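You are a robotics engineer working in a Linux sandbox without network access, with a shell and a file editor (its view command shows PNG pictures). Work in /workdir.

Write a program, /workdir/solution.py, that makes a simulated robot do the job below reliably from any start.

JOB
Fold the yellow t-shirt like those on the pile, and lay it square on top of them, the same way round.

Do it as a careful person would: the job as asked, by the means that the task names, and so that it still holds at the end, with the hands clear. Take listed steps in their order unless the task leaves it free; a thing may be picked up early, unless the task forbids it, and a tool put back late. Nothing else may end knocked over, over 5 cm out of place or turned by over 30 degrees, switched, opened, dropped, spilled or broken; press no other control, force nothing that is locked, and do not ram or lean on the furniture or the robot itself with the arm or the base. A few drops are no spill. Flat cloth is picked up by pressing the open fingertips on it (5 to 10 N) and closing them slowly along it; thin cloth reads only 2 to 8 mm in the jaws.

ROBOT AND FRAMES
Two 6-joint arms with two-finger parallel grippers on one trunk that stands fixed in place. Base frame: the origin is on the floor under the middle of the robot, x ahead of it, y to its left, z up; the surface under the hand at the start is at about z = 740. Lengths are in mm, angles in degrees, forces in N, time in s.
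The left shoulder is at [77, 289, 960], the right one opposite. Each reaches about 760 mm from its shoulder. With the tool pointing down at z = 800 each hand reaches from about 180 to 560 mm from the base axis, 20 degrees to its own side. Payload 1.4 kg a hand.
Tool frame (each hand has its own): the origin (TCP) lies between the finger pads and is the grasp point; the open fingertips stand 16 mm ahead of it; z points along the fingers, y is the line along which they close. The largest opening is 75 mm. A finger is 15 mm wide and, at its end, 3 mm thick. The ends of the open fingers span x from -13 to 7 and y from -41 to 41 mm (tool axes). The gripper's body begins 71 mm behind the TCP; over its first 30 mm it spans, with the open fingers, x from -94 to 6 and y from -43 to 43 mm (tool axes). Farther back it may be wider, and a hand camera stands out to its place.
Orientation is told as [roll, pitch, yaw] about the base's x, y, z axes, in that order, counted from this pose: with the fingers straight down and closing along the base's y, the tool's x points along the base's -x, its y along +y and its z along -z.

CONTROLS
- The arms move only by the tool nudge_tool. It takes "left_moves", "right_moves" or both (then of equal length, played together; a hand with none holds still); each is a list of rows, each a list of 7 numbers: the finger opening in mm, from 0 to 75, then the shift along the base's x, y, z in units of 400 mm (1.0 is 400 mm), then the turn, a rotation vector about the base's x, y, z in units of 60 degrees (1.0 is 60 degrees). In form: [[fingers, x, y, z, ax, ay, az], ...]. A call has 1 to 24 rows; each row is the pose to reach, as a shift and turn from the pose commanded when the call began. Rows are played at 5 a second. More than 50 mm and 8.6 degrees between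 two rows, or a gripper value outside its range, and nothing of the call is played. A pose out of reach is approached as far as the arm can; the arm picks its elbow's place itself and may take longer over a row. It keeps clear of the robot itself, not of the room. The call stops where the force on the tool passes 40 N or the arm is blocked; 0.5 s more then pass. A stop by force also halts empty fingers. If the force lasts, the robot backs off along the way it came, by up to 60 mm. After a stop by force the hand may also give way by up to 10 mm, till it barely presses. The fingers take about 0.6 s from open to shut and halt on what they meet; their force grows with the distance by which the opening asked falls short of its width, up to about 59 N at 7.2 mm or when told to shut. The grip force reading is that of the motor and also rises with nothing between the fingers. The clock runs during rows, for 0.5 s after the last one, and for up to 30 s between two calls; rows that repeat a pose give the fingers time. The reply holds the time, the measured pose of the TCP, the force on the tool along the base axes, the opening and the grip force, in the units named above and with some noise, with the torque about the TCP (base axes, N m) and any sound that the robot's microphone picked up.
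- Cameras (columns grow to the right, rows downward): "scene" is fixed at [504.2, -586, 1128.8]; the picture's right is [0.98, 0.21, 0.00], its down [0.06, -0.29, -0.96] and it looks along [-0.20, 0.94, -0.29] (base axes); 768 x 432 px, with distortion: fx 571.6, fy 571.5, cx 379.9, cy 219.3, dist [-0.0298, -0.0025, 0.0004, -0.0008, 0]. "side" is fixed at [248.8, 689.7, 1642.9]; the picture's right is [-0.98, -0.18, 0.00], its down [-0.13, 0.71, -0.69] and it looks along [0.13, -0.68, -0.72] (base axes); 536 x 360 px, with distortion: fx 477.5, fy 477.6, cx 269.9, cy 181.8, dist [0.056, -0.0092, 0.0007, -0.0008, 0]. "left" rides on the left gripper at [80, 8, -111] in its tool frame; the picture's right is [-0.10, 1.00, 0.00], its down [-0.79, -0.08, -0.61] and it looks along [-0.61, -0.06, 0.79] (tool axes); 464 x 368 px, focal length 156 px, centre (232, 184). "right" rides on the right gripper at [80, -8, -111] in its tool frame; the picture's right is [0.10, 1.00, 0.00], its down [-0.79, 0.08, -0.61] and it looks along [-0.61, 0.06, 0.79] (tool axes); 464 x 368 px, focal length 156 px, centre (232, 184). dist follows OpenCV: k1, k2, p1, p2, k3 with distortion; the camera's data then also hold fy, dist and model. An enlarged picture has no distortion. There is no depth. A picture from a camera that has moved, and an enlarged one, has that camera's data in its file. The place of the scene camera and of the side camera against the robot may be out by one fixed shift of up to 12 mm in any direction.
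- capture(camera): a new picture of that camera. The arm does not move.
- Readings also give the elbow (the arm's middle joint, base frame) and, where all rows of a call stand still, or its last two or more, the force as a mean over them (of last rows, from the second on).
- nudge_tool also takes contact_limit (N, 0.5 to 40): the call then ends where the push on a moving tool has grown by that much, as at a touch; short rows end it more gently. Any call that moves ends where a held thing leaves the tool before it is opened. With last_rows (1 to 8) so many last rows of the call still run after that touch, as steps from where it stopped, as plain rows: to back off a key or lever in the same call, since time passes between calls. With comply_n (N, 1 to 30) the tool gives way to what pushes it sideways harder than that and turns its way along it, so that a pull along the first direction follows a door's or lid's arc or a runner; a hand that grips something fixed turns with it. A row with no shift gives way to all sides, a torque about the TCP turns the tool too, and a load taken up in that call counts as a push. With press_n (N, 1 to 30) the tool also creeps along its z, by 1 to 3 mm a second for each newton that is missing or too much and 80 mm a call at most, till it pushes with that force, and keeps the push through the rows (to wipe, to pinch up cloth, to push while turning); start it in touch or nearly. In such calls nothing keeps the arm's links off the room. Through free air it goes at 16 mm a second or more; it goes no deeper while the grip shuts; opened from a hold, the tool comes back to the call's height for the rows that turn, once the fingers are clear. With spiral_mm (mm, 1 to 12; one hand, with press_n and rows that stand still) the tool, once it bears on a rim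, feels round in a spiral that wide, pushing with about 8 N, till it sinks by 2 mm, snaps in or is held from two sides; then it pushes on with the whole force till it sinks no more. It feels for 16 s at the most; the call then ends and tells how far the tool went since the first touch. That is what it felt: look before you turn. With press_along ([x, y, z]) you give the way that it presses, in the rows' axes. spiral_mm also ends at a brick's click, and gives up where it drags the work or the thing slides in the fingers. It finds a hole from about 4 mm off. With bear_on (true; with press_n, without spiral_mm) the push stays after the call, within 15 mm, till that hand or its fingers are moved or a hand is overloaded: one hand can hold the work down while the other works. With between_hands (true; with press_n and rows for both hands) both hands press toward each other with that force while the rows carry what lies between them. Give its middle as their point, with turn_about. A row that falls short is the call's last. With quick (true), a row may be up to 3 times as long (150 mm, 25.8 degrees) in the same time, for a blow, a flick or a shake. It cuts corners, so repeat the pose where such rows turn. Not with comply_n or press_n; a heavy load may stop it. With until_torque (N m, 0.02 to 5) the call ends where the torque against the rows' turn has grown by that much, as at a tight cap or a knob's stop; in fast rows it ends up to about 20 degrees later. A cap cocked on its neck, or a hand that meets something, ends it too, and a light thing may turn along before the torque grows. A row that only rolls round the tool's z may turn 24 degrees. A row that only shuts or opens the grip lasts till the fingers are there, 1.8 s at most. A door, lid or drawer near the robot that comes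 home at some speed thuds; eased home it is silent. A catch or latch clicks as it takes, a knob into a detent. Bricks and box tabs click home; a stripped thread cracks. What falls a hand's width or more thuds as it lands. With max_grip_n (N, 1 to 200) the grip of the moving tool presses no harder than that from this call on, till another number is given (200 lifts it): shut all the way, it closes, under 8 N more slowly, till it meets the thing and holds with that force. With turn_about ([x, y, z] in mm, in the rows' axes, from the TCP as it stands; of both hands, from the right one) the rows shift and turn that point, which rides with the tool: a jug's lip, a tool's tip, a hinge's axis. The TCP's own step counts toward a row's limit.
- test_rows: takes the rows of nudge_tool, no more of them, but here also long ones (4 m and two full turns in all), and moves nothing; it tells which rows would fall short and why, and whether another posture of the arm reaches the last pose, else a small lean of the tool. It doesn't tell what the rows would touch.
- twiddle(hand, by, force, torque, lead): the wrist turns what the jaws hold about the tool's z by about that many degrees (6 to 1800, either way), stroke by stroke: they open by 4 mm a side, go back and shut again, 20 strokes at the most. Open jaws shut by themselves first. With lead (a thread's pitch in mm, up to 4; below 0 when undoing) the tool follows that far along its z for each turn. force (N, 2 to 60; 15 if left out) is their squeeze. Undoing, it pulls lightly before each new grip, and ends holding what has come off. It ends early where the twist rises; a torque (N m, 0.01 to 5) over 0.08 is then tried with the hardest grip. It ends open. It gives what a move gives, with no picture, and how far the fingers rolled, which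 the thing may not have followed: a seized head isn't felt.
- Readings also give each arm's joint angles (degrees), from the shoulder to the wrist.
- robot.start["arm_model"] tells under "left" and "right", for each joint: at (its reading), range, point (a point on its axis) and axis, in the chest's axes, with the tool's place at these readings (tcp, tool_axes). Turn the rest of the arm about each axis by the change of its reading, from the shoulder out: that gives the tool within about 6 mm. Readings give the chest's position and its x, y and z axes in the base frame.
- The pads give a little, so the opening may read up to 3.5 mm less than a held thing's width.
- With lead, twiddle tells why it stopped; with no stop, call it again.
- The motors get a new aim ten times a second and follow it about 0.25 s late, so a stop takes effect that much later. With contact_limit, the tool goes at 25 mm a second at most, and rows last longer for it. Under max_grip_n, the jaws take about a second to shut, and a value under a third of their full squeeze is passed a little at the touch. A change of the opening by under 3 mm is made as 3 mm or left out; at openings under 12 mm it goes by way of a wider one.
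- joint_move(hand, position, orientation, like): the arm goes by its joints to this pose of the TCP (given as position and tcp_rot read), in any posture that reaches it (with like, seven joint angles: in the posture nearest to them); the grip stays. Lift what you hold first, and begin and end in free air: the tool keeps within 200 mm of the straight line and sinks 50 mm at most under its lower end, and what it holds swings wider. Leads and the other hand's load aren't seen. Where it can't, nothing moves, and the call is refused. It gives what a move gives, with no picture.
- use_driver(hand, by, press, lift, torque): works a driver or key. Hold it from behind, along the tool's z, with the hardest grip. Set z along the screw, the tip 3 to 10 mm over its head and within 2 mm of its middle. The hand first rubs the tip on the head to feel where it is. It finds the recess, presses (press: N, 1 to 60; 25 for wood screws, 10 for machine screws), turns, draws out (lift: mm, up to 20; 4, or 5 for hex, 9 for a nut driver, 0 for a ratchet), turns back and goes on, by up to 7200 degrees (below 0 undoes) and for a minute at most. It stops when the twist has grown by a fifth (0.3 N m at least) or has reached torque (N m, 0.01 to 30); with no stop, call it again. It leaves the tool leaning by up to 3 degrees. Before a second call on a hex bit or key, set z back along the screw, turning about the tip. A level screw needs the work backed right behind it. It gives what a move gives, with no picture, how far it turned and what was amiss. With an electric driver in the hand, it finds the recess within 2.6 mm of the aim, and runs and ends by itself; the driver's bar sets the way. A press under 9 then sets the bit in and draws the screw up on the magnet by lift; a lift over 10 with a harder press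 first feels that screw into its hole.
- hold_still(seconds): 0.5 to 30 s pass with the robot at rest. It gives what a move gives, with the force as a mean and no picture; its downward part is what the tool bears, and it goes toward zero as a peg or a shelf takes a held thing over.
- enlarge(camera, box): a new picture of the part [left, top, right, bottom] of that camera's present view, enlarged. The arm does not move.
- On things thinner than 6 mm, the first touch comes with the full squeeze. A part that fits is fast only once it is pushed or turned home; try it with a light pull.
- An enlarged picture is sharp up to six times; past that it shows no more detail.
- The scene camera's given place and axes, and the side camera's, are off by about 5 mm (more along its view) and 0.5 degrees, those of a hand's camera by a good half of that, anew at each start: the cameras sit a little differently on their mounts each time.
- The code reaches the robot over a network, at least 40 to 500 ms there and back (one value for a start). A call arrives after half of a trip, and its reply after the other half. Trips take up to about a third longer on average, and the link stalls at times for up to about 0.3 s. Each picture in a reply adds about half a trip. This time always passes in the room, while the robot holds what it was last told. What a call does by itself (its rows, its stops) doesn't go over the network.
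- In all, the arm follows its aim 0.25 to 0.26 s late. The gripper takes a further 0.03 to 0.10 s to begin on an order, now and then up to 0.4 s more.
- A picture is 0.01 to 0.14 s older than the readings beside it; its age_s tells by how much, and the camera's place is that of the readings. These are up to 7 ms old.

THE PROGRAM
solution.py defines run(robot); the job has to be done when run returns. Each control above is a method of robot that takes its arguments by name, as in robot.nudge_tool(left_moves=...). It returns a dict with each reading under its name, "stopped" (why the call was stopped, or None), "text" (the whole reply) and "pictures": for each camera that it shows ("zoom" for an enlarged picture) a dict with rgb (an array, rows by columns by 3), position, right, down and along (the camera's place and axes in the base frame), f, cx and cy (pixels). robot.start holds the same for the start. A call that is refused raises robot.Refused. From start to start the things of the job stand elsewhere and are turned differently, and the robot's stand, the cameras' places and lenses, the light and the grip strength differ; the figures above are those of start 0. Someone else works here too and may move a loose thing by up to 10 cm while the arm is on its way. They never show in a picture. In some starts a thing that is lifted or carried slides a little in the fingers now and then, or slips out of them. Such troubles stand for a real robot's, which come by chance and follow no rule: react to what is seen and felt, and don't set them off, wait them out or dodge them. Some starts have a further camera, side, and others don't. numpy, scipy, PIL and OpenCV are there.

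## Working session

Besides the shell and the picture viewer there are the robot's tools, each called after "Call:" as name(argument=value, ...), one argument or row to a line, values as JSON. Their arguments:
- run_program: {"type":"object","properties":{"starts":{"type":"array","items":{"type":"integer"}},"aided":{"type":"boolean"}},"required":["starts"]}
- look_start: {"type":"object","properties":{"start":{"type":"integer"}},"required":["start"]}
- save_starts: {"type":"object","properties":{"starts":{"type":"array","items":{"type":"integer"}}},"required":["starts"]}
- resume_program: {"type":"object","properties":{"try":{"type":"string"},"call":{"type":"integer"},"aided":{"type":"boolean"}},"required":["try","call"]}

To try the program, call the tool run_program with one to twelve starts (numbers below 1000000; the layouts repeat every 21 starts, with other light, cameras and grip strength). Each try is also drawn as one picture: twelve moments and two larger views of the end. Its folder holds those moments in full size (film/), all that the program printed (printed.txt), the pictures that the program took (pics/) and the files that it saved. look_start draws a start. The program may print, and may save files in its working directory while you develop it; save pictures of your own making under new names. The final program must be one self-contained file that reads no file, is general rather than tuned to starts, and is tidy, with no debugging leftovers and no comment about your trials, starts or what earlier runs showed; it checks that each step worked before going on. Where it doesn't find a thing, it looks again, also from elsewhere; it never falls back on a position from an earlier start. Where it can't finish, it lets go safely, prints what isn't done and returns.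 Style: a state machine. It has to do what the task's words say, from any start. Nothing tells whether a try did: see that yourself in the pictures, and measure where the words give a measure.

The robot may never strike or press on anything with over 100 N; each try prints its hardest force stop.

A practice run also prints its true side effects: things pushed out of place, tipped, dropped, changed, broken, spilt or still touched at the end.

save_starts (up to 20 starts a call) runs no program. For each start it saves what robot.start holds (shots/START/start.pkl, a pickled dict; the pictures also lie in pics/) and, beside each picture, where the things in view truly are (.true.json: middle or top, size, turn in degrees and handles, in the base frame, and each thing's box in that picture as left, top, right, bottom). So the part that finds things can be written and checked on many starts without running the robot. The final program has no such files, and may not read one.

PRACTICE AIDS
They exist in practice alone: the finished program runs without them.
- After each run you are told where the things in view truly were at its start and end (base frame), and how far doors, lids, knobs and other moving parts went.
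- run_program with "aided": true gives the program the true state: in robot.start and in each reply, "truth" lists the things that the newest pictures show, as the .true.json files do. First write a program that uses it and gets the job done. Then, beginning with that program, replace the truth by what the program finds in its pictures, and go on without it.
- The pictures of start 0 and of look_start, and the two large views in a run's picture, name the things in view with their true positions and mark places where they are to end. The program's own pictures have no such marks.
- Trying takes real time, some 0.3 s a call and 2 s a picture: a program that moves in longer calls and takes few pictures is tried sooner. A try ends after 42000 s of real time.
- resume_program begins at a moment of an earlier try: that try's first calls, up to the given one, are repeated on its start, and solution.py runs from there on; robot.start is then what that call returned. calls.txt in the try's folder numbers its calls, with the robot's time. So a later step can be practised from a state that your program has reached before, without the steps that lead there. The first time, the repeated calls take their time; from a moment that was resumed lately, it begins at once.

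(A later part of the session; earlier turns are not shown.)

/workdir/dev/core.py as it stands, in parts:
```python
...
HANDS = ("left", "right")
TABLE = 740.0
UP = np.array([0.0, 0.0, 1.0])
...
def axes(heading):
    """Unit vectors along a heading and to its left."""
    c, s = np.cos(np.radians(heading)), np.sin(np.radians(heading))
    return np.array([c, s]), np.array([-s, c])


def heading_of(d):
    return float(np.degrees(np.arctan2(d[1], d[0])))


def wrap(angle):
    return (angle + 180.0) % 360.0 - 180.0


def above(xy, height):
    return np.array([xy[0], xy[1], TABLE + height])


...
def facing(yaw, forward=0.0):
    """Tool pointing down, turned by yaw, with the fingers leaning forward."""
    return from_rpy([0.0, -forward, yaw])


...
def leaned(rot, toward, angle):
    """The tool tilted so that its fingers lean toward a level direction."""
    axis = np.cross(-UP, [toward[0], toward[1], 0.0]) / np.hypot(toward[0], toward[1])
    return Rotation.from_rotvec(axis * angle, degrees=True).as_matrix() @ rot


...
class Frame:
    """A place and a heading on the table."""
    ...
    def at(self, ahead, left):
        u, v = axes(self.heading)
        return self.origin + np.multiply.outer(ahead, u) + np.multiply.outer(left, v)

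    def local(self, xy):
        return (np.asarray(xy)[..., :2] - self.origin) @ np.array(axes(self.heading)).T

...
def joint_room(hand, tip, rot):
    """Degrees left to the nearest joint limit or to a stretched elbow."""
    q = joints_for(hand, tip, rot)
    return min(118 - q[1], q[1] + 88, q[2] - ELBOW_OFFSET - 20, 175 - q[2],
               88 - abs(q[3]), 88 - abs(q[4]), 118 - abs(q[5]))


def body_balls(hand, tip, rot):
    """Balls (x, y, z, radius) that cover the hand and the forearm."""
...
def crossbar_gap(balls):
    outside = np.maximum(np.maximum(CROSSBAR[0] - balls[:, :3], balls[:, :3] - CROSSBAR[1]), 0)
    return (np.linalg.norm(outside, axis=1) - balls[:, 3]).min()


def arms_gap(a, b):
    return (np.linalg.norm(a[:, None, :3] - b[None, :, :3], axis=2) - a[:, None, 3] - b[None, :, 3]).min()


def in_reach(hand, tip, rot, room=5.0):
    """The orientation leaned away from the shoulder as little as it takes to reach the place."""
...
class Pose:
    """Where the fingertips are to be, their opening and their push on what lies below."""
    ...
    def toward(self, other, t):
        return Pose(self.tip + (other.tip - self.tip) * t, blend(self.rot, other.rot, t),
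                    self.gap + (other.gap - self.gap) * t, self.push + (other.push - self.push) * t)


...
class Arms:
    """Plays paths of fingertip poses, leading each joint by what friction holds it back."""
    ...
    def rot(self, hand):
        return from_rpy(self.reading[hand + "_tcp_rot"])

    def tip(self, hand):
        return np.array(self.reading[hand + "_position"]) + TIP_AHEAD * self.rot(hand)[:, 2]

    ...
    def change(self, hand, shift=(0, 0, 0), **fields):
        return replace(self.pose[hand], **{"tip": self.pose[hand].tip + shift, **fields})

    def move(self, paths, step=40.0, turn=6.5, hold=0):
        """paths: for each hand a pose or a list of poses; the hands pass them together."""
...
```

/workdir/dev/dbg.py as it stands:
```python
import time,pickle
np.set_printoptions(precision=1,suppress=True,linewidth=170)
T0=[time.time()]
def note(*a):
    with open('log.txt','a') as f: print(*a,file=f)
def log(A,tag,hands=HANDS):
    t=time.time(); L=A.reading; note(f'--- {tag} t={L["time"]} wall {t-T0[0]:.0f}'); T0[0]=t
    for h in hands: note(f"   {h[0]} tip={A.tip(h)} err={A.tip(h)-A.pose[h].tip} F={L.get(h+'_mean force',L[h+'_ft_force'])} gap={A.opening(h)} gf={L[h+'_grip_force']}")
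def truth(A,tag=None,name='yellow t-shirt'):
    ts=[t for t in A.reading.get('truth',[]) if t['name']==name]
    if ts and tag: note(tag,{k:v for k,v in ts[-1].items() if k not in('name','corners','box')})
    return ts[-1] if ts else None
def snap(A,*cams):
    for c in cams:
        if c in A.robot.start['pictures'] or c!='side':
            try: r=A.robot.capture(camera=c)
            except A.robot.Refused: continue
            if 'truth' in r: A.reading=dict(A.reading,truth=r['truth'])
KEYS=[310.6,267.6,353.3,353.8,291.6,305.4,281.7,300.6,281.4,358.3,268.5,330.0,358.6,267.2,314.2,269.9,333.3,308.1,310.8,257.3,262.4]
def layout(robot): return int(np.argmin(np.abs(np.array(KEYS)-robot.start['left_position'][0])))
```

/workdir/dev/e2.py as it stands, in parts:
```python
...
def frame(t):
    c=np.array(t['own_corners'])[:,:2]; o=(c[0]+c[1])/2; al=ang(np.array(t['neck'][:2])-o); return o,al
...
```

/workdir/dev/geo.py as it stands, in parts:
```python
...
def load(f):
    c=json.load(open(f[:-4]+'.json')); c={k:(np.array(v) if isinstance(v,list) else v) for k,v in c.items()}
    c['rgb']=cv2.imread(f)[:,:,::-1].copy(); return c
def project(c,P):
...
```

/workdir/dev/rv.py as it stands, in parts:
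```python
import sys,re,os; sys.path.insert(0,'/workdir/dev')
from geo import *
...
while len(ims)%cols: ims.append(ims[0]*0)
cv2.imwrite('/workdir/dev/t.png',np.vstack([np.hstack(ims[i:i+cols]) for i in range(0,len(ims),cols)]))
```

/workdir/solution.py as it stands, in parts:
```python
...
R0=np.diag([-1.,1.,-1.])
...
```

```bash
cd /workdir; cat > dev/mid.py <<'E'


# ------------------------------------------------------------------- shirt
HALF_OUTLINE = np.array([[0, 166], [259, 166], [245, 203], [334, 259], [404, 143], [436, 66], [446, 54]], float)
OUTLINE = np.vstack([HALF_OUTLINE, [[431, 0]], HALF_OUTLINE[::-1] * [1, -1]]) - [223, 0]
PILE_HALF = np.array([114.5, 94.5])
WORK = Frame(np.array([450.0, 115.0]), -60.0)


def box_distance(frame, half, points):
    return np.linalg.norm(np.maximum(np.abs(frame.local(points)) - half, 0), axis=-1)


def clear(poses, room=2.0, gap=20.0):
    balls = {h: body_balls(h, p.tip, p.rot) for h, p in poses.items()}
    return (all(joint_room(h, p.tip, p.rot) >= room and crossbar_gap(balls[h]) > 12 for h, p in poses.items())
            and (len(poses) < 2 or arms_gap(*balls.values()) > gap))


def reaching(hand, tip, rot, gap, push=0.0):
    return Pose(tip, in_reach(hand, tip, rot), gap, push)


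def slide_frames(shirt, goal, pile):
    best = None
    for bulge in (0, 30, 60, 90, 120):
        frames = [Frame(shirt.origin + (goal.origin - shirt.origin) * min(1, 1.5 * s) + [0, bulge * np.sin(np.pi * s)],
                        shirt.heading + wrap(goal.heading - shirt.heading) * s ** 1.4) for s in np.linspace(0, 1, 13)]
        room = min(box_distance(pile, PILE_HALF, f.at(*OUTLINE.T)).min() for f in frames[1:-1])
        if best is None or room > best[0] + 3:
            best = room, frames
        if room > 25:
            break
    return best[1]


def slide_paths(frames, gap, push):
    spots = {"left": [(a, 125) for a in (-150, -110, -70, -30, 10)],
             "right": [(a, -135) for a in (110, 70, 30, -10, -50, -100)]}
    paths = {}
    for hand, yaw in (("left", -45), ("right", 0)):
        for spot in spots[hand]:
            path = [reaching(hand, above(f.at(*spot), 2), facing(yaw + f.heading - frames[-1].heading), gap, push) for f in frames]
            if all(clear({hand: p}) and p.rot[2, 2] < -np.cos(np.radians(34)) for p in path):
                paths[hand] = path
                break
    return paths


def raised(hand, pose, height, gap=None):
    return reaching(hand, pose.tip + height * UP, pose.rot, pose.gap if gap is None else gap)


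def travel(A, goals, height=150):
    """Up, across and down to the goals."""
    paths = {}
    for h, goal in goals.items():
        start = A.pose[h]
        top = max(TABLE + height, min(start.tip[2], goal.tip[2]))
        a, b = (replace(p, tip=np.r_[p.tip[:2], max(top, p.tip[2])]) for p in (start, goal))
        paths[h] = [reaching(h, p.tip, p.rot, p.gap) for p in (a.toward(b, t) for t in np.linspace(0, 1, 5))] + [goal]
    A.move(paths, step=45, turn=7.5)


def press(A, goals, push):
    """Sets the fingertips on the cloth at the goals and leans on them."""
    travel(A, {h: raised(h, p, 45) for h, p in goals.items()}, 90)
    A.move({h: replace(p, tip=p.tip + 16 * UP, push=0) for h, p in goals.items()}, step=20, hold=1)
    miss = {h: (A.pose[h].tip - A.tip(h)) * [0.8, 0.8, 0] for h in goals}
    A.move({h: [replace(p, tip=p.tip + miss[h] + dz * UP, push=f) for dz, f in ((8, 0), (0, 0), (0, push / 2), (0, push))]
            for h, p in goals.items()}, hold=1)


def pinch(A, goals, push):
    press(A, goals, push)
    log(A, 'pressed', goals)
    A.move({h: A.change(h, gap=0) for h in goals})
    A.move({h: A.change(h) for h in goals}, hold=1)
    log(A, 'closed', goals)


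def let_go(A, hands, gap):
    A.move({h: A.change(h, gap=gap) for h in hands})
    A.move({h: [A.change(h, -25 * A.pose[h].rot[:, 2] + 5 * UP, push=0),
                reaching(h, A.pose[h].tip - 25 * A.pose[h].rot[:, 2] + 45 * UP, A.pose[h].rot, gap)] for h in hands}, step=25)
E
cat > dev/e4.py <<'E'
VAR=[dict(hr=hr,e=e,gap=g) for g in (20,32) for e in (10,50) for hr in (190,210,230)]
def shirt_frame(t):
    c=np.array(t['own_corners'])[:,:2]; o=(c[0]+c[1])/2; al=heading_of(np.array(t['neck'][:2])-o); return Frame(o+223*axes(al)[0],al)
def pile_frame(robot):
    p=[t for t in robot.start['truth'] if t['name'].startswith('folded')]
    if not p: return Frame(np.array([450.,-400]),0)
    p=max(p,key=lambda t:t['centre'][2]); return Frame(np.array(p['centre'][:2]),(p['yaw']+180)%180-90)
def survey(A,tag,F=WORK):
    travel(A,{'left':reaching('left',above(F.at(-40,-40),270),facing(F.heading+90),75),'right':reaching('right',above([360,-170],250),facing(40),75)})
    snap(A,'left','right'); log(A,tag); return truth(A,tag)
def slide(A,shirt,pile,gap,push):
    paths=slide_paths(slide_frames(shirt,WORK,pile),gap,push); note('slide',{h:shirt.local(p[0].tip) for h,p in paths.items()})
    press(A,{h:p[0] for h,p in paths.items()},push); log(A,'slide pressed')
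    A.move({h:p[1:] for h,p in paths.items()},step=25); log(A,'slid')
    A.move({h:[A.change(h,push=0),raised(h,A.pose[h],50)] for h in HANDS},step=25)
def zigzag(A,S,V,shots=True):
    spots={'left':S.at(-205,-97),'right':S.at(181,-97)}
    pinch(A,{h:Pose(above(spots[h],2),facing(S.heading),V['gap']) for h in HANDS},V.get('push',6))
    half=np.linalg.norm(A.tip('left')-A.tip('right'))/2+V.get('taut',6)
    v=axes(WORK.heading)[1]
    def line(path,step):
        A.move({h:[reaching(h,above(WORK.at(s*half-12,t),z),leaned(facing(WORK.heading),v,ln),0) for t,z,ln in path] for h,s in (('left',-1),('right',1))},step=step)
    A.move({h:A.change(h,push=0) for h in HANDS})
    hr,e=V['hr'],V['e']; top=hr-100+e; 
    line([(-85,40,0),(-60,130,5),(-50,230,12),(top-(365-hr)-20,365,25)],30); log(A,'up')
    if shots: snap(A,'scene','side')
    line([(top-(365-hr)/2-10,(365+hr)/2,25),(top,hr,22)],22); log(A,'out')
    if shots: snap(A,'scene','side')
    line([(hr-100,hr-8,18),(10,100,12)],18); log(A,'back')
    if shots: snap(A,'scene','side')
    line([(-65,28,5),(-100,6,0)],15); log(A,'down')
    let_go(A,HANDS,20)
def run(robot):
    A=Arms(robot); k=layout(robot); V=VAR[k%12]; note(k,V); print(k,V)
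    slide(A,shirt_frame(truth(A,'start')),pile_frame(robot),(4,25)[k%2],5)
    S=shirt_frame(survey(A,'after slide')); note(S)
    zigzag(A,S,V)
    survey(A,'after zigzag'); snap(A,'scene','side')
E
cat > dev/fake.py <<'E'
"""dry run of solution.py: kinematic fake robot that checks row limits, reach and clearance"""
import sys,pickle,json,glob,os,numpy as np
G={'__name__':'builtins'}; exec(open('/workdir/solution.py').read(),G); os.chdir('/tmp')
Rot=G['Rotation']; H=('left','right')
class Fake:
    class Refused(Exception): pass
    def __init__(s,i):
        s.start=pickle.load(open(f'/workdir/shots/{i}/start.pkl','rb')); s.i=i
        th={}
        for f in glob.glob(f'/workdir/shots/{i}/pics/*.true.json'):
            for t in json.load(open(f))['things']: th[(t['name'],tuple(t['centre']))]=t
        s.start['truth']=list(th.values()); s.st=dict(s.start); s.n=0; s.caps=0; s.worst=np.full(4,999.)
        s.p={h:np.array(s.st[h+'_position']) for h in H}; s.R={h:G['from_rpy'](s.st[h+'_tcp_rot']) for h in H}
    def nudge_tool(s,left_moves=None,right_moves=None,**kw):
        s.n+=1; M={h:m for h,m in (('left',left_moves),('right',right_moves)) if m}
        p0=dict(s.p); R0=dict(s.R); worst=np.full(4,999.)
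        for k in range(len(next(iter(M.values())))):
            for h,m in M.items():
                r=m[k]; p=p0[h]+400*np.array(r[1:4]); R=Rot.from_rotvec(60*np.array(r[4:]),degrees=True).as_matrix()@R0[h]
                assert np.linalg.norm(p-s.p[h])<=50 and np.degrees(Rot.from_matrix(R@s.R[h].T).magnitude())<=8.6 and 0<=r[0]<=75
                s.p[h]=p; s.R[h]=R; s.st[h+'_finger_gap']=max(r[0],4)
            T={h:s.p[h]+16*s.R[h][:,2] for h in H}; B={h:G['body_balls'](h,T[h],s.R[h]) for h in H}
            worst=np.minimum(worst,[G['joint_room'](h,T[h],s.R[h]) for h in H]+[min(G['crossbar_gap'](B[h]) for h in B),G['arms_gap'](B['left'],B['right'])])
            s.st['time']+=.2
        s.st['time']+=.75; s.worst=np.minimum(s.worst,worst)
        if min(worst[:2])<-4 or worst[2]<5 or worst[3]<20:
            import traceback; print('!!!',s.i,'call',s.n,worst,s.p,[f.name+':'+str(f.lineno) for f in traceback.extract_stack()[1:-3]])
        for h in s.p:
            s.st[h+'_position']=list(s.p[h]); s.st[h+'_tcp_rot']=list(np.round(Rot.from_matrix(s.R[h]@np.diag([-1,1,-1.])).as_euler('xyz',degrees=True),1))
        return dict(s.st)
    def capture(s,camera):
        s.st['time']+=.25; W=G['WORK']; P=lambda a,b:list(W.at(a-223,b))+[742]
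        s.st['truth']=[dict(name='yellow t-shirt',centre=P(223,0),own_corners=[P(0,166),P(0,-166),P(346,-252),P(346,252)],neck=P(434.6,0))]+[t for t in s.start['truth'] if t['name']!='yellow t-shirt']
        return dict(s.st)
    def enlarge(s,**k): return dict(s.st)
    def hold_still(s,**k): return dict(s.st)
if __name__=='__main__':
    for i in sys.argv[1:]:
        f=Fake(int(i)); G['run'](f); print('start',i,'time',round(f.st['time']),f.worst)
E
cat dev/mk.sh; dev/mk.sh dev/core.py dev/dbg.py dev/mid.py dev/e4.py; rm -f /tmp/log.txt; python3 dev/fake.py $(seq 0 20) | grep -v "hr"; grep ^slide /tmp/log.txt
```

```text
#!/bin/sh
cat "$@" > /workdir/solution.py; python3 -m py_compile /workdir/solution.py; date
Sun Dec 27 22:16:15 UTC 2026
start 0 time 49 [ 4.1  4.6 22.8 88.7]
start 1 time 51 [  4.1   4.2  22.8 147.5]
start 2 time 47 [  4.1   4.1  22.8 159.3]
start 3 time 50 [  4.1   4.   22.8 137.7]
start 4 time 48 [  4.1   2.7  22.8 145.5]
start 5 time 48 [  4.1   4.4  22.8 145.6]
start 6 time 49 [  4.1   4.1  22.8 144.6]
start 7 time 49 [ 4.1  4.  22.8 79.6]
start 8 time 50 [  4.1   2.   22.8 146.3]
start 9 time 51 [  4.1   0.3  20.2 141.5]
start 10 time 51 [  4.1   4.1  22.8 154.1]
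start 11 time 51 [ 4.1  3.8 22.8 98.9]
start 12 time 48 [  4.1   2.3  22.8 159.3]
start 13 time 51 [  4.1   2.1  22.8 109.3]
start 14 time 50 [  4.1   4.   22.8 159.3]
start 15 time 51 [  4.1   4.3  22.8 153.9]
start 16 time 50 [  4.1   0.9  22.8 124.2]
start 17 time 50 [  4.1   2.8  22.8 119.7]
start 18 time 49 [  4.1   5.2  22.8 159.3]
start 19 time 50 [  4.1   4.8  13.2 159.3]
start 20 time 51 [  4.1   4.1   7.9 132.4]
slide {'left': array([-150.,  125.]), 'right': array([ 110., -135.])}
slide {'left': array([-110.,  125.]), 'right': array([ 110., -135.])}
slide {'left': array([-150.,  125.]), 'right': array([ 110., -135.])}
slide {'left': array([-150.,  125.]), 'right': array([ 110., -135.])}
slide {'left': array([-150.,  125.]), 'right': array([ 110., -135.])}
slide {'left': array([-150.,  125.]), 'right': array([ 110., -135.])}
slide {'left': array([-150.,  125.]), 'right': array([ 110., -135.])}
slide {'left': array([-150.,  125.]), 'right': array([ 110., -135.])}
slide {'left': array([-150.,  125.]), 'right': array([  70., -135.])}
slide {'left': array([-150.,  125.]), 'right': array([ 110., -135.])}
slide {'left': array([-110.,  125.]), 'right': array([ 110., -135.])}
slide {'left': array([-150.,  125.]), 'right': array([  30., -135.])}
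slide {'left': array([-150.,  125.]), 'right': array([ 110., -135.])}
slide {'left': array([-150.,  125.]), 'right': array([ 110., -135.])}
slide {'left': array([-150.,  125.]), 'right': array([ 110., -135.])}
slide {'left': array([-150.,  125.]), 'right': array([ 110., -135.])}
slide {'left': array([-150.,  125.]), 'right': array([ 110., -135.])}
slide {'left': array([-150.,  125.]), 'right': array([  70., -135.])}
slide {'left': array([-150.,  125.]), 'right': array([ 110., -135.])}
slide {'left': array([-150.,  125.]), 'right': array([ 110., -135.])}
slide {'left': array([-150.,  125.]), 'right': array([ 110., -135.])}
```

Call:
run_program(
  starts=[0,1,2,3,4,5,6,7,8,9,10,11],
  aided=true,
)

```text
start 0: the program ran to its end; ended at 55 s after 31 calls; force stops 0; side effects: none; picture: runs/008_start0/film.png
truly, at the start (base frame, mm): yellow t-shirt middle [469.0, 71.0, 742.0], its own corners (two of the hem, then the upper outer ends) [[229.0, 225.0, 742.0], [247.0, -107.0, 742.0], [597.0, -175.0, 743.0], [571.0, 329.0, 743.0]], the middle of its top edge [672.0, 82.0, 742.0], 100% lying open; folded yellow t-shirt middle [460.0, -406.0, 771.0], turned -65.0 degrees; folded yellow t-shirt middle [457.0, -405.0, 750.0], turned -67.0 degrees
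truly, at the end (base frame, mm): yellow t-shirt middle [312.0, 241.0, 754.0], its own corners (two of the hem, then the upper outer ends) [[268.0, 250.0, 756.0], [279.0, 319.0, 777.0], [172.0, 191.0, 738.0], [475.0, 320.0, 742.0]], the middle of its top edge [367.0, 76.0, 742.0], 46% lying open; folded yellow t-shirt middle [460.0, -406.0, 771.0], turned -65.0 degrees; folded yellow t-shirt middle [457.0, -405.0, 750.0], turned -67.0 degrees
0 {'hr': 190, 'e': 10, 'gap': 20}

start 1: the program ran to its end; ended at 59 s after 31 calls; force stops 0; side effects: none; picture: runs/008_start1/film.png
truly, at the start (base frame, mm): yellow t-shirt middle [438.0, -22.0, 742.0], its own corners (two of the hem, then the upper outer ends) [[182.0, 103.0, 742.0], [238.0, -225.0, 742.0], [594.0, -252.0, 742.0], [508.0, 246.0, 743.0]], the middle of its top edge [638.0, 12.0, 742.0], 100% lying open; folded yellow t-shirt middle [479.0, -461.0, 771.0], turned -68.0 degrees; folded yellow t-shirt middle [476.0, -457.0, 750.0], turned -71.0 degrees
truly, at the end (base frame, mm): yellow t-shirt middle [495.0, -39.0, 761.0], its own corners (two of the hem, then the upper outer ends) [[474.0, 150.0, 742.0], [314.0, -117.0, 746.0], [599.0, -99.0, 759.0], [550.0, -76.0, 741.0]], the middle of its top edge [559.0, -90.0, 791.0], 35% lying open; folded yellow t-shirt middle [479.0, -461.0, 771.0], turned -68.0 degrees; folded yellow t-shirt middle [476.0, -457.0, 750.0], turned -71.0 degrees
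1 {'hr': 210, 'e': 10, 'gap': 20}

start 2: the program crashed; ended at 34 s after 15 calls; force stops 0; side effects: none; picture: runs/008_start2/film.png
truly, at the start (base frame, mm): yellow t-shirt middle [509.0, 69.0, 742.0], its own corners (two of the hem, then the upper outer ends) [[323.0, 285.0, 742.0], [245.0, -38.0, 742.0], [562.0, -203.0, 743.0], [679.0, 288.0, 743.0]], the middle of its top edge [706.0, 22.0, 742.0], 100% lying open; folded yellow t-shirt middle [335.0, -360.0, 771.0], turned -66.0 degrees; folded yellow t-shirt middle [332.0, -359.0, 750.0], turned -68.0 degrees
truly, at the end (base frame, mm): yellow t-shirt middle [442.0, 102.0, 742.0], its own corners (two of the hem, then the upper outer ends) [[448.0, 385.0, 742.0], [181.0, 204.0, 744.0], [298.0, -131.0, 741.0], [712.0, 148.0, 742.0]], the middle of its top edge [554.0, -67.0, 742.0], 100% lying open; folded yellow t-shirt middle [335.0, -360.0, 771.0], turned -66.0 degrees; folded yellow t-shirt middle [332.0, -359.0, 750.0], turned -68.0 degrees
2 {'hr': 230, 'e': 10, 'gap': 20}
Traceback (most recent call last):
  File "solution.py", line 402, in run
    zigzag(A,S,V)
    ~~~~~~^^^^^^^
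  File "solution.py", line 390, in zigzag
    line([(-85,40,0),(-60,130,5),(-50,230,12),(top-(365-hr)-20,365,25)],30); log(A,'up')
    ~~~~^^^^^^^^^^^^^^^^^^^^^^^^^^^^^^^^^^^^^^^^^^^^^^^^^^^^^^^^^^^^^^^^^^^
  File "solution.py", line 387, in line
    A.move({h:[reaching(h,above(WORK.at(s*half-12,t),z),leaned(facing(WORK.heading),v,ln),0) for t,z,ln in path] for h,s in (('left',-1),('right',1))},step=step)
    ~~~~~~^^^^^^^^^^^^^^^^^^^^^^^^^^^^^^^^^^^^^^^^^^^^^^^^^^^^^^^^^^^^^^^^^^^^^^^^^^^^^^^^^^^^^^^^^^^^^^^^^^^^^^^^^^^^^^^^^^^^^^^^^^^^^^^^^^^^^^^^^^^^^^^^^^^^^^^
  File "solution.py", line 229, in move
    self.play(rows[first:first + 24])
    ~~~~~~~~~^^^^^^^^^^^^^^^^^^^^^^^^
  File "solution.py", line 256, in play
    raise Halted(self.reading["stopped"] or "a pose was out of reach")
<run_path>.Halted: stopped in row 4 (left hand): the held thing left the tool; the commanded pose is now the measured one

start 3: the program crashed; ended at 32 s after 15 calls; force stops 0; side effects: none; picture: runs/008_start3/film.png
truly, at the start (base frame, mm): yellow t-shirt middle [546.0, 49.0, 742.0], its own corners (two of the hem, then the upper outer ends) [[313.0, 213.0, 742.0], [317.0, -120.0, 742.0], [664.0, -202.0, 743.0], [658.0, 302.0, 743.0]], the middle of its top edge [749.0, 51.0, 742.0], 100% lying open; folded yellow t-shirt middle [378.0, -323.0, 771.0], turned -71.0 degrees; folded yellow t-shirt middle [376.0, -317.0, 750.0], turned -74.0 degrees
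truly, at the end (base frame, mm): yellow t-shirt middle [448.0, 106.0, 742.0], its own corners (two of the hem, then the upper outer ends) [[455.0, 391.0, 742.0], [190.0, 206.0, 742.0], [306.0, -129.0, 742.0], [717.0, 153.0, 742.0]], the middle of its top edge [558.0, -62.0, 742.0], 100% lying open; folded yellow t-shirt middle [378.0, -323.0, 771.0], turned -71.0 degrees; folded yellow t-shirt middle [376.0, -317.0, 750.0], turned -74.0 degrees
3 {'hr': 190, 'e': 50, 'gap': 20}
Traceback (most recent call last):
  File "solution.py", line 402, in run
    zigzag(A,S,V)
    ~~~~~~^^^^^^^
  File "solution.py", line 390, in zigzag
    line([(-85,40,0),(-60,130,5),(-50,230,12),(top-(365-hr)-20,365,25)],30); log(A,'up')
    ~~~~^^^^^^^^^^^^^^^^^^^^^^^^^^^^^^^^^^^^^^^^^^^^^^^^^^^^^^^^^^^^^^^^^^^
  File "solution.py", line 387, in line
    A.move({h:[reaching(h,above(WORK.at(s*half-12,t),z),leaned(facing(WORK.heading),v,ln),0) for t,z,ln in path] for h,s in (('left',-1),('right',1))},step=step)
    ~~~~~~^^^^^^^^^^^^^^^^^^^^^^^^^^^^^^^^^^^^^^^^^^^^^^^^^^^^^^^^^^^^^^^^^^^^^^^^^^^^^^^^^^^^^^^^^^^^^^^^^^^^^^^^^^^^^^^^^^^^^^^^^^^^^^^^^^^^^^^^^^^^^^^^^^^^^^^
  File "solution.py", line 229, in move
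    self.play(rows[first:first + 24])
    ~~~~~~~~~^^^^^^^^^^^^^^^^^^^^^^^^
  File "solution.py", line 256, in play
    raise Halted(self.reading["stopped"] or "a pose was out of reach")
<run_path>.Halted: stopped in row 4 (left hand): the held thing left the tool; the commanded pose is now the measured one

start 4: the program ran to its end; ended at 49 s after 31 calls; force stops 0; side effects: none; picture: runs/008_start4/film.png
truly, at the start (base frame, mm): yellow t-shirt middle [501.0, 123.0, 742.0], its own corners (two of the hem, then the upper outer ends) [[299.0, 324.0, 742.0], [246.0, -5.0, 742.0], [575.0, -144.0, 743.0], [654.0, 354.0, 743.0]], the middle of its top edge [701.0, 91.0, 742.0], 100% lying open; folded yellow t-shirt middle [365.0, -300.0, 771.0], turned -57.0 degrees; folded yellow t-shirt middle [360.0, -301.0, 750.0], turned -59.0 degrees
truly, at the end (base frame, mm): yellow t-shirt middle [534.0, -33.0, 762.0], its own corners (two of the hem, then the upper outer ends) [[474.0, 154.0, 743.0], [397.0, -152.0, 743.0], [576.0, -64.0, 770.0], [578.0, -15.0, 741.0]], the middle of its top edge [557.0, -103.0, 782.0], 34% lying open; folded yellow t-shirt middle [365.0, -300.0, 771.0], turned -57.0 degrees; folded yellow t-shirt middle [360.0, -301.0, 750.0], turned -59.0 degrees
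4 {'hr': 210, 'e': 50, 'gap': 20}

start 5: the program ran to its end; ended at 57 s after 31 calls; force stops 0; side effects: none; picture: runs/008_start5/film.png
truly, at the start (base frame, mm): yellow t-shirt middle [492.0, 46.0, 742.0], its own corners (two of the hem, then the upper outer ends) [[278.0, 235.0, 742.0], [245.0, -96.0, 742.0], [581.0, -216.0, 743.0], [631.0, 286.0, 743.0]], the middle of its top edge [694.0, 26.0, 742.0], 100% lying open; folded yellow t-shirt middle [551.0, -382.0, 771.0], turned -108.0 degrees; folded yellow t-shirt middle [550.0, -377.0, 750.0], turned -110.0 degrees
truly, at the end (base frame, mm): yellow t-shirt middle [399.0, 279.0, 756.0], its own corners (two of the hem, then the upper outer ends) [[375.0, 328.0, 766.0], [295.0, 304.0, 746.0], [297.0, 324.0, 741.0], [592.0, 259.0, 742.0]], the middle of its top edge [373.0, 109.0, 742.0], 43% lying open; folded yellow t-shirt middle [551.0, -382.0, 771.0], turned -108.0 degrees; folded yellow t-shirt middle [550.0, -377.0, 750.0], turned -110.0 degrees
5 {'hr': 230, 'e': 50, 'gap': 20}

start 6: the program ran to its end; ended at 55 s after 31 calls; force stops 0; side effects: none; picture: runs/008_start6/film.png
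truly, at the start (base frame, mm): yellow t-shirt middle [480.0, 128.0, 742.0], its own corners (two of the hem, then the upper outer ends) [[249.0, 295.0, 742.0], [248.0, -38.0, 742.0], [594.0, -125.0, 743.0], [595.0, 380.0, 743.0]], the middle of its top edge [683.0, 127.0, 742.0], 100% lying open; folded yellow t-shirt middle [318.0, -354.0, 771.0], turned -73.0 degrees; folded yellow t-shirt middle [316.0, -347.0, 750.0], turned -75.0 degrees
truly, at the end (base frame, mm): yellow t-shirt middle [437.0, 103.0, 747.0], its own corners (two of the hem, then the upper outer ends) [[331.0, 306.0, 742.0], [297.0, 285.0, 742.0], [542.0, 33.0, 751.0], [434.0, -9.0, 741.0]], the middle of its top edge [548.0, -61.0, 742.0], 52% lying open; folded yellow t-shirt middle [318.0, -354.0, 771.0], turned -73.0 degrees; folded yellow t-shirt middle [316.0, -347.0, 750.0], turned -75.0 degrees
6 {'hr': 190, 'e': 10, 'gap': 32}

start 7: the program ran to its end; ended at 46 s after 31 calls; force stops 0; side effects: none; picture: runs/008_start7/film.png
truly, at the start (base frame, mm): yellow t-shirt middle [473.0, 79.0, 742.0], its own corners (two of the hem, then the upper outer ends) [[238.0, 240.0, 742.0], [245.0, -93.0, 742.0], [593.0, -171.0, 743.0], [582.0, 334.0, 743.0]], the middle of its top edge [676.0, 83.0, 742.0], 100% lying open; folded yellow t-shirt middle [430.0, -318.0, 771.0], turned -117.0 degrees; folded yellow t-shirt middle [428.0, -309.0, 750.0], turned -120.0 degrees
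truly, at the end (base frame, mm): yellow t-shirt middle [441.0, 105.0, 747.0], its own corners (two of the hem, then the upper outer ends) [[372.0, 332.0, 742.0], [300.0, 285.0, 741.0], [523.0, 17.0, 747.0], [469.0, 43.0, 741.0]], the middle of its top edge [543.0, -65.0, 742.0], 56% lying open; folded yellow t-shirt middle [430.0, -318.0, 771.0], turned -117.0 degrees; folded yellow t-shirt middle [428.0, -309.0, 750.0], turned -120.0 degrees
7 {'hr': 210, 'e': 10, 'gap': 32}

start 8: the program ran to its end; ended at 51 s after 31 calls; force stops 0; side effects: none; picture: runs/008_start8/film.png
truly, at the start (base frame, mm): yellow t-shirt middle [501.0, 146.0, 742.0], its own corners (two of the hem, then the upper outer ends) [[250.0, 281.0, 742.0], [293.0, -49.0, 742.0], [647.0, -90.0, 743.0], [582.0, 410.0, 743.0]], the middle of its top edge [702.0, 172.0, 742.0], 100% lying open; folded yellow t-shirt middle [453.0, -330.0, 771.0], turned -89.0 degrees; folded yellow t-shirt middle [451.0, -327.0, 750.0], turned -91.0 degrees
truly, at the end (base frame, mm): yellow t-shirt middle [452.0, 113.0, 746.0], its own corners (two of the hem, then the upper outer ends) [[388.0, 341.0, 742.0], [302.0, 287.0, 741.0], [538.0, 28.0, 749.0], [505.0, 42.0, 741.0]], the middle of its top edge [548.0, -61.0, 742.0], 62% lying open; folded yellow t-shirt middle [453.0, -330.0, 771.0], turned -89.0 degrees; folded yellow t-shirt middle [451.0, -327.0, 750.0], turned -91.0 degrees
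8 {'hr': 230, 'e': 10, 'gap': 32}

start 9: the program ran to its end; ended at 64 s after 31 calls; force stops 0; side effects: none; picture: runs/008_start9/film.png
truly, at the start (base frame, mm): yellow t-shirt middle [472.0, 26.0, 742.0], its own corners (two of the hem, then the upper outer ends) [[209.0, 136.0, 742.0], [284.0, -188.0, 742.0], [641.0, -194.0, 743.0], [527.0, 298.0, 743.0]], the middle of its top edge [670.0, 72.0, 742.0], 100% lying open; folded yellow t-shirt middle [426.0, -308.0, 771.0], turned -86.0 degrees; folded yellow t-shirt middle [427.0, -303.0, 750.0], turned -89.0 degrees
truly, at the end (base frame, mm): yellow t-shirt middle [433.0, 111.0, 747.0], its own corners (two of the hem, then the upper outer ends) [[342.0, 324.0, 742.0], [298.0, 290.0, 741.0], [537.0, 33.0, 753.0], [448.0, 45.0, 741.0]], the middle of its top edge [539.0, -58.0, 742.0], 53% lying open; folded yellow t-shirt middle [426.0, -308.0, 771.0], turned -86.0 degrees; folded yellow t-shirt middle [427.0, -303.0, 750.0], turned -89.0 degrees
9 {'hr': 190, 'e': 50, 'gap': 32}

start 10: the program ran to its end; ended at 62 s after 31 calls; force stops 0; side effects: none; picture: runs/008_start10/film.png
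truly, at the start (base frame, mm): yellow t-shirt middle [434.0, -86.0, 742.0], its own corners (two of the hem, then the upper outer ends) [[187.0, 56.0, 742.0], [221.0, -275.0, 742.0], [574.0, -325.0, 743.0], [521.0, 177.0, 743.0]], the middle of its top edge [636.0, -64.0, 742.0], 100% lying open; folded yellow t-shirt middle [433.0, -454.0, 771.0], turned -79.0 degrees; folded yellow t-shirt middle [432.0, -445.0, 750.0], turned -82.0 degrees
truly, at the end (base frame, mm): yellow t-shirt middle [459.0, 105.0, 748.0], its own corners (two of the hem, then the upper outer ends) [[360.0, 282.0, 742.0], [310.0, 275.0, 742.0], [523.0, 19.0, 754.0], [489.0, 52.0, 741.0]], the middle of its top edge [548.0, -67.0, 742.0], 62% lying open; folded yellow t-shirt middle [433.0, -454.0, 771.0], turned -79.0 degrees; folded yellow t-shirt middle [432.0, -445.0, 750.0], turned -82.0 degrees
10 {'hr': 210, 'e': 50, 'gap': 32}

start 11: the program ran to its end; ended at 62 s after 31 calls; force stops 0; side effects: none; picture: runs/008_start11/film.png
truly, at the start (base frame, mm): yellow t-shirt middle [507.0, 160.0, 742.0], its own corners (two of the hem, then the upper outer ends) [[230.0, 227.0, 742.0], [355.0, -81.0, 742.0], [708.0, -31.0, 742.0], [518.0, 437.0, 742.0]], the middle of its top edge [695.0, 236.0, 742.0], 100% lying open; folded yellow t-shirt middle [539.0, -257.0, 771.0], turned -78.0 degrees; folded yellow t-shirt middle [538.0, -248.0, 750.0], turned -81.0 degrees
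truly, at the end (base frame, mm): yellow t-shirt middle [448.0, 117.0, 746.0], its own corners (two of the hem, then the upper outer ends) [[418.0, 368.0, 742.0], [300.0, 285.0, 741.0], [538.0, 30.0, 742.0], [504.0, 93.0, 741.0]], the middle of its top edge [547.0, -59.0, 742.0], 64% lying open; folded yellow t-shirt middle [539.0, -257.0, 771.0], turned -78.0 degrees; folded yellow t-shirt middle [538.0, -248.0, 750.0], turned -81.0 degrees
11 {'hr': 230, 'e': 50, 'gap': 32}
```

```bash
cd /workdir; for s in 0 2 6 8; do echo "## $s"; cut -c1-190 runs/008_start$s/log.txt | grep -v "^start\|^after\|Frame"; done; ls runs/008_start8/pics/*.png | xargs -n1 basename | tr '\n' ' '
```

```text
## 0
0 {'hr': 190, 'e': 10, 'gap': 20}
slide {'left': array([-150.,  125.]), 'right': array([ 110., -135.])}
--- slide pressed t=6.6 wall 51
   l tip=[301.8 189.4 740.6] err=[-6.3  4.3 -1.4] F=[-1.9, 1.0, 13.7] gap=4.1 gf=0.1
   r tip=[574.9 -57.8 741.8] err=[-5.5  0.6 -0.2] F=[-7.9, -2.9, 15.5] gap=4.1 gf=0.1
--- slid t=10.8 wall 182
   l tip=[453.2 309.9 741.5] err=[-30.    2.5  -0.5] F=[-9.7, 0.9, 10.9] gap=4.1 gf=0.1
   r tip=[392.1 -52.2 741.9] err=[ 4.  -4.4 -0.1] F=[7.5, 1.3, 8.4] gap=4.1 gf=0.1
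--- after slide t=16.1 wall 51
   l tip=[ 392.   128.1 1007.5] err=[-3.4 -1.6 -2.5] F=[7.5, -2.8, 3.8] gap=75.1 gf=0.0
   r tip=[ 357.7 -169.5  990.1] err=[-2.3  0.5  0.1] F=[6.4, 4.3, 3.0] gap=74.7 gf=0.1
--- pressed t=24.7 wall 51
   l tip=[245.4 231.8 742.3] err=[-6.7  2.7  0.3] F=[0.4, -0.7, 16.8] gap=20.0 gf=0.1
   r tip=[460.7 -89.2 738.4] err=[-4.6 -0.9 -3.6] F=[-1.5, -1.4, 14.7] gap=19.6 gf=0.2
--- closed t=31.6 wall 237
   l tip=[246.4 233.2 742.2] err=[-5.6  4.1  0.2] F=[0.92, -1.09, 16.58] gap=2.2 gf=9.4
   r tip=[458.8 -87.8 738.1] err=[-6.4  0.6 -3.9] F=[-2.97, -1.58, 14.97] gap=0.0 gf=3.9
--- up t=36.3 wall 90
   l tip=[ 261.7  243.8 1104.4] err=[-0.8 -6.  -0.6] F=[0.7, 2.1, -4.3] gap=1.9 gf=7.8
   r tip=[ 461.9  -95.  1108.6] err=[ 1.  -1.1  3.6] F=[-0.9, 0.4, -3.2] gap=0.0 gf=0.0
--- out t=40.4 wall 55
   l tip=[428.1 348.8 926. ] err=[-3.2  1.6 -4. ] F=[-7.5, -0.5, -2.7] gap=1.9 gf=7.3
   r tip=[627.4  -2.  926.7] err=[-2.4 -5.5 -3.3] F=[-13.5, -6.8, -2.9] gap=0.0 gf=0.0
--- back t=43.3 wall 46
   l tip=[349.6 304.6 839.3] err=[-3.8  2.3 -0.7] F=[4.1, 1.0, 0.2] gap=1.9 gf=7.6
   r tip=[553.6 -41.5 842.7] err=[ 1.7 -0.   2.7] F=[-14.2, -5.5, -2.0] gap=0.0 gf=0.0
--- down t=46.7 wall 60
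   l tip=[260.7 253.2 748.6] err=[2.5 5.9 2.6] F=[1.3, 2.4, 8.3] gap=1.9 gf=7.6
   r tip=[451.6 -98.7 738.5] err=[-5.  -2.2 -7.5] F=[8.2, 4.7, -2.5] gap=0.0 gf=0.0
--- after zigzag t=54.0 wall 72
   l tip=[ 394.7  130.7 1009.7] err=[-0.7  1.1 -0.3] F=[-8.5, 4.0, -6.1] gap=74.7 gf=0.1
   r tip=[ 358.2 -170.   990.1] err=[-1.8 -0.   0.1] F=[7.3, 2.2, 3.3] gap=75.1 gf=0.1
## 2
2 {'hr': 230, 'e': 10, 'gap': 20}
slide {'left': array([-150.,  125.]), 'right': array([ 110., -135.])}
--- slide pressed t=5.9 wall 45
   l tip=[383.1 229.1 741. ] err=[-4.2  2.7 -1. ] F=[-0.4, 0.7, 13.0] gap=4.2 gf=0.1
   r tip=[577.7 -83.8 743.6] err=[-0.6  0.9  1.6] F=[6.8, 4.1, 16.6] gap=3.4 gf=0.0
--- slid t=9.1 wall 155
   l tip=[455.5 305.3 741.3] err=[-27.8  -2.1  -0.7] F=[-7.9, 0.7, 12.2] gap=3.8 gf=0.0
   r tip=[387.  -53.6 742.8] err=[-1.  -5.8  0.8] F=[6.3, 2.1, 7.9] gap=3.4 gf=0.0
--- after slide t=14.5 wall 62
   l tip=[ 392.6  131.2 1006.4] err=[-2.8  1.5 -3.6] F=[4.7, -1.7, 0.3] gap=74.9 gf=0.0
   r tip=[ 358.5 -169.6  988.7] err=[-1.5  0.4 -1.3] F=[6.5, 4.1, 2.7] gap=74.9 gf=0.0
--- pressed t=23.1 wall 59
   l tip=[244.3 228.9 742.2] err=[-6.5  4.2  0.2] F=[1.7, 0.9, 16.1] gap=20.1 gf=0.1
   r tip=[460.5 -92.9 740.9] err=[-3.6  1.4 -1.1] F=[4.6, 1.4, 15.3] gap=19.8 gf=0.2
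--- closed t=30.2 wall 289
   l tip=[244.  229.3 742.1] err=[-6.8  4.6  0.1] F=[-0.85, 0.6, 18.01] gap=0.0 gf=40.6
   r tip=[463.5 -91.  740.9] err=[-0.6  3.2 -1.1] F=[4.08, 1.16, 15.78] gap=0.8 gf=3.2
## 6
6 {'hr': 190, 'e': 10, 'gap': 32}
slide {'left': array([-150.,  125.]), 'right': array([ 110., -135.])}
--- slide pressed t=6.5 wall 50
   l tip=[321.6 254.  740. ] err=[-4.1  1.1 -2. ] F=[-1.3, -0.7, 13.2] gap=4.0 gf=0.1
   r tip=[582.   -5.5 738.6] err=[-0.4  2.3 -3.4] F=[3.7, 3.1, 13.3] gap=3.7 gf=0.0
--- slid t=10.4 wall 174
   l tip=[451.4 309.6 740.8] err=[-31.8   2.2  -1.2] F=[-9.1, 0.7, 11.8] gap=3.7 gf=0.0
   r tip=[391.9 -50.2 743. ] err=[ 3.8 -2.5  1. ] F=[7.2, 2.4, 8.7] gap=4.0 gf=0.1
--- after slide t=15.7 wall 56
   l tip=[ 391.8  130.9 1008. ] err=[-3.6  1.3 -2. ] F=[8.2, -2.7, 3.1] gap=75.0 gf=0.0
   r tip=[ 356.8 -171.2  988.7] err=[-3.2 -1.2 -1.3] F=[6.5, 4.2, 2.2] gap=75.0 gf=0.0
--- pressed t=24.4 wall 52
   l tip=[241.9 234.5 741.5] err=[-5.9  3.1 -0.5] F=[1.2, -1.8, 16.9] gap=31.9 gf=0.0
   r tip=[457.7 -87.  740.6] err=[-3.7 -0.4 -1.4] F=[2.1, 1.0, 15.7] gap=31.3 gf=0.1
--- closed t=31.3 wall 280
   l tip=[244.4 237.1 741.2] err=[-3.4  5.7 -0.8] F=[1.62, -0.66, 17.04] gap=4.7 gf=17.4
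   r tip=[453.8 -87.1 740.1] err=[-7.6 -0.5 -1.9] F=[0.06, -0.81, 15.4] gap=3.1 gf=10.1
--- up t=36.1 wall 108
   l tip=[ 259.7  246.8 1106.1] err=[-2.5 -3.4  1.1] F=[3.3, 0.8, -2.9] gap=4.3 gf=16.2
   r tip=[ 458.1  -93.  1108.3] err=[-3.1  1.5  3.3] F=[0.6, 2.0, -2.0] gap=2.5 gf=7.9
--- out t=40.0 wall 65
   l tip=[429.6 346.5 925.1] err=[-1.5 -1.2 -4.9] F=[-6.0, -1.0, -2.7] gap=4.3 gf=16.1
   r tip=[623.9   3.  923.1] err=[-6.2 -0.1 -6.9] F=[-12.8, -6.9, -4.4] gap=2.5 gf=7.3
--- back t=43.1 wall 54
   l tip=[353.4 301.6 838.4] err=[ 0.3 -1.1 -1.6] F=[5.8, -0.5, 0.4] gap=4.3 gf=15.8
   r tip=[550.4 -38.9 842.4] err=[-1.7  3.1  2.4] F=[-12.6, -5.4, -0.8] gap=2.5 gf=7.4
--- down t=46.4 wall 56
   l tip=[259.9 249.5 745. ] err=[ 2.   1.8 -1. ] F=[1.1, 1.7, 5.7] gap=4.3 gf=15.6
   r tip=[457.9 -91.7 745.2] err=[ 1.   5.2 -0.8] F=[7.9, 4.5, -1.8] gap=2.5 gf=6.4
--- after zigzag t=53.6 wall 48
   l tip=[ 393.7  130.4 1008.8] err=[-1.6  0.7 -1.2] F=[-8.3, 4.1, -5.5] gap=75.0 gf=0.0
   r tip=[ 355.7 -170.7  988.6] err=[-4.3 -0.7 -1.4] F=[7.1, 3.3, 2.9] gap=75.0 gf=0.2
## 8
8 {'hr': 230, 'e': 10, 'gap': 32}
slide {'left': array([-150.,  125.]), 'right': array([  70., -135.])}
--- slide pressed t=6.5 wall 50
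   l tip=[326.4 249.1 740.6] err=[-4.7 -1.  -1.4] F=[-0.4, -1.3, 13.7] gap=4.1 gf=0.0
   r tip=[577.9  19.7 737.8] err=[-4.7  0.8 -4.2] F=[-2.9, -0.5, 12.8] gap=4.1 gf=0.2
--- slid t=11.2 wall 200
   l tip=[454.6 306.  740.5] err=[-28.6  -1.4  -1.5] F=[-9.1, 1.3, 10.9] gap=3.7 gf=0.0
   r tip=[371.7 -18.1 742.2] err=[ 3.6 -5.   0.2] F=[6.5, 1.4, 9.7] gap=4.1 gf=0.0
--- after slide t=16.2 wall 40
   l tip=[ 391.3  131.  1005. ] err=[-4.1  1.4 -5. ] F=[4.7, -0.1, 1.6] gap=75.1 gf=0.0
   r tip=[ 357.5 -169.7  990.4] err=[-2.5  0.3  0.4] F=[4.4, 3.7, 3.1] gap=75.1 gf=0.1
--- pressed t=23.6 wall 47
   l tip=[248.8 229.7 741.2] err=[-7.1  6.7 -0.8] F=[-1.0, 1.9, 18.2] gap=31.8 gf=0.0
   r tip=[468.1 -92.4 740.1] err=[-4.5 -1.2 -1.9] F=[0.8, 0.4, 14.7] gap=31.8 gf=0.2
--- closed t=30.2 wall 249
   l tip=[248.8 230.5 741.2] err=[-7.2  7.6 -0.8] F=[-0.71, 0.51, 18.63] gap=5.2 gf=8.5
   r tip=[464.7 -92.5 739.2] err=[-7.9 -1.3 -2.8] F=[0.57, -0.25, 14.66] gap=4.1 gf=14.4
--- up t=34.8 wall 99
   l tip=[ 333.9  289.9 1099.9] err=[ 3.  -1.4 -5.1] F=[-3.2, 2.5, -6.3] gap=4.4 gf=6.2
   r tip=[ 529.3  -54.9 1101.6] err=[-1.9  0.7 -3.4] F=[1.1, 0.3, -2.2] gap=4.1 gf=14.4
--- out t=37.8 wall 46
   l tip=[463.2 367.7 964. ] err=[-1.9 -1.1 -6. ] F=[-7.9, -0.8, -3.2] gap=4.4 gf=6.3
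   r tip=[657.2  22.6 961.5] err=[-8.2  0.7 -8.5] F=[-12.7, -6.0, -3.0] gap=4.1 gf=13.5
--- back t=40.8 wall 58
   l tip=[349.3 303.3 838.9] err=[-3.3 -0.5 -1.1] F=[6.5, 0.0, -1.7] gap=4.4 gf=6.1
   r tip=[551.4 -39.2 839.9] err=[-1.4  3.9 -0.1] F=[-15.8, -4.4, -2.8] gap=3.7 gf=13.1
--- down t=43.6 wall 59
   l tip=[257.7 250.  744.9] err=[ 0.5  1.2 -1.1] F=[2.3, 1.9, 4.9] gap=4.4 gf=6.2
   r tip=[459.  -93.7 746.1] err=[1.4 4.3 0.1] F=[7.9, 5.6, -0.4] gap=3.7 gf=12.7
--- after zigzag t=50.5 wall 46
   l tip=[ 395.1  132.2 1009.2] err=[-0.3  2.6 -0.8] F=[-7.1, 4.7, -4.8] gap=74.7 gf=0.1
   r tip=[ 358.4 -171.   989.7] err=[-1.6 -1.  -0.3] F=[7.7, 2.4, 4.2] gap=74.7 gf=0.1
000_left.png 000_right.png 000_scene.png 000_side.png 009_left.png 010_right.png 021_scene.png 022_side.png 024_scene.png 025_side.png 027_scene.png 028_side.png 034_left.png 035_right.png 036_scene.png 037_side.png 
```

```bash
cd /workdir; cat > dev/rw.py <<'E'
import sys,re,os; sys.path.insert(0,'/workdir/dev')
from geo import *
# rw.py cols x,y,heading,halfA,halfB,res[,z]  run:regex[:k] ...  rectified in a turned frame (heading points up)
cols=int(sys.argv[1]); a=[float(x) for x in sys.argv[2].split(',')]; ox,oy,hd,ha,hb,res=a[:6]; z=a[6] if len(a)>6 else 746; ims=[]
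u=np.array([np.cos(np.radians(hd)),np.sin(np.radians(hd))]); v=np.array([-u[1],u[0]])
A,B=np.meshgrid(np.arange(ha,-ha,-res),np.arange(hb,-hb,-res),indexing='ij'); P=np.dstack([ox+A*u[0]+B*v[0],oy+A*u[1]+B*v[1],np.full_like(A,z)])
for s in sys.argv[3:]:
    s=s.split(':'); d=sorted(glob.glob(f'/workdir/runs/{s[0]}'))[-1]; fs=[f for f in sorted(glob.glob(d+'/pics/*.png')) if re.search(s[1],os.path.basename(f))]
    try: f=fs[int(s[2]) if len(s)>2 else -1]
    except IndexError: continue
    c=load(f); q=project(c,P).astype(np.float32)-.5
    o=cv2.remap(c['rgb'],q[...,0],q[...,1],cv2.INTER_CUBIC)[:,:,::-1]; o=np.clip(o*1.25,0,255).astype(np.uint8)
    for t in range(-300,301,50):
        for w in range(-300,301,50): cv2.circle(o,(int((hb-w)/res),int((ha-t)/res)),1 if t%100 or w%100 else 2,(255,120,0),-1)
    cv2.putText(o,os.path.basename(d)+' '+os.path.basename(f)[:-4],(4,14),0,.45,(0,0,255),1); ims.append(o)
while len(ims)%cols: ims.append(ims[0]*0)
cv2.imwrite('/workdir/dev/t.png',np.vstack([np.hstack(ims[i:i+cols]) for i in range(0,len(ims),cols)]))
E
python3 dev/rw.py 6 450,115,-60,290,170,1.1 008_start{6,7,8,9,10,11}:left 008_start{6,7,8,9,10,11}:right
```

```text
(no output)
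```

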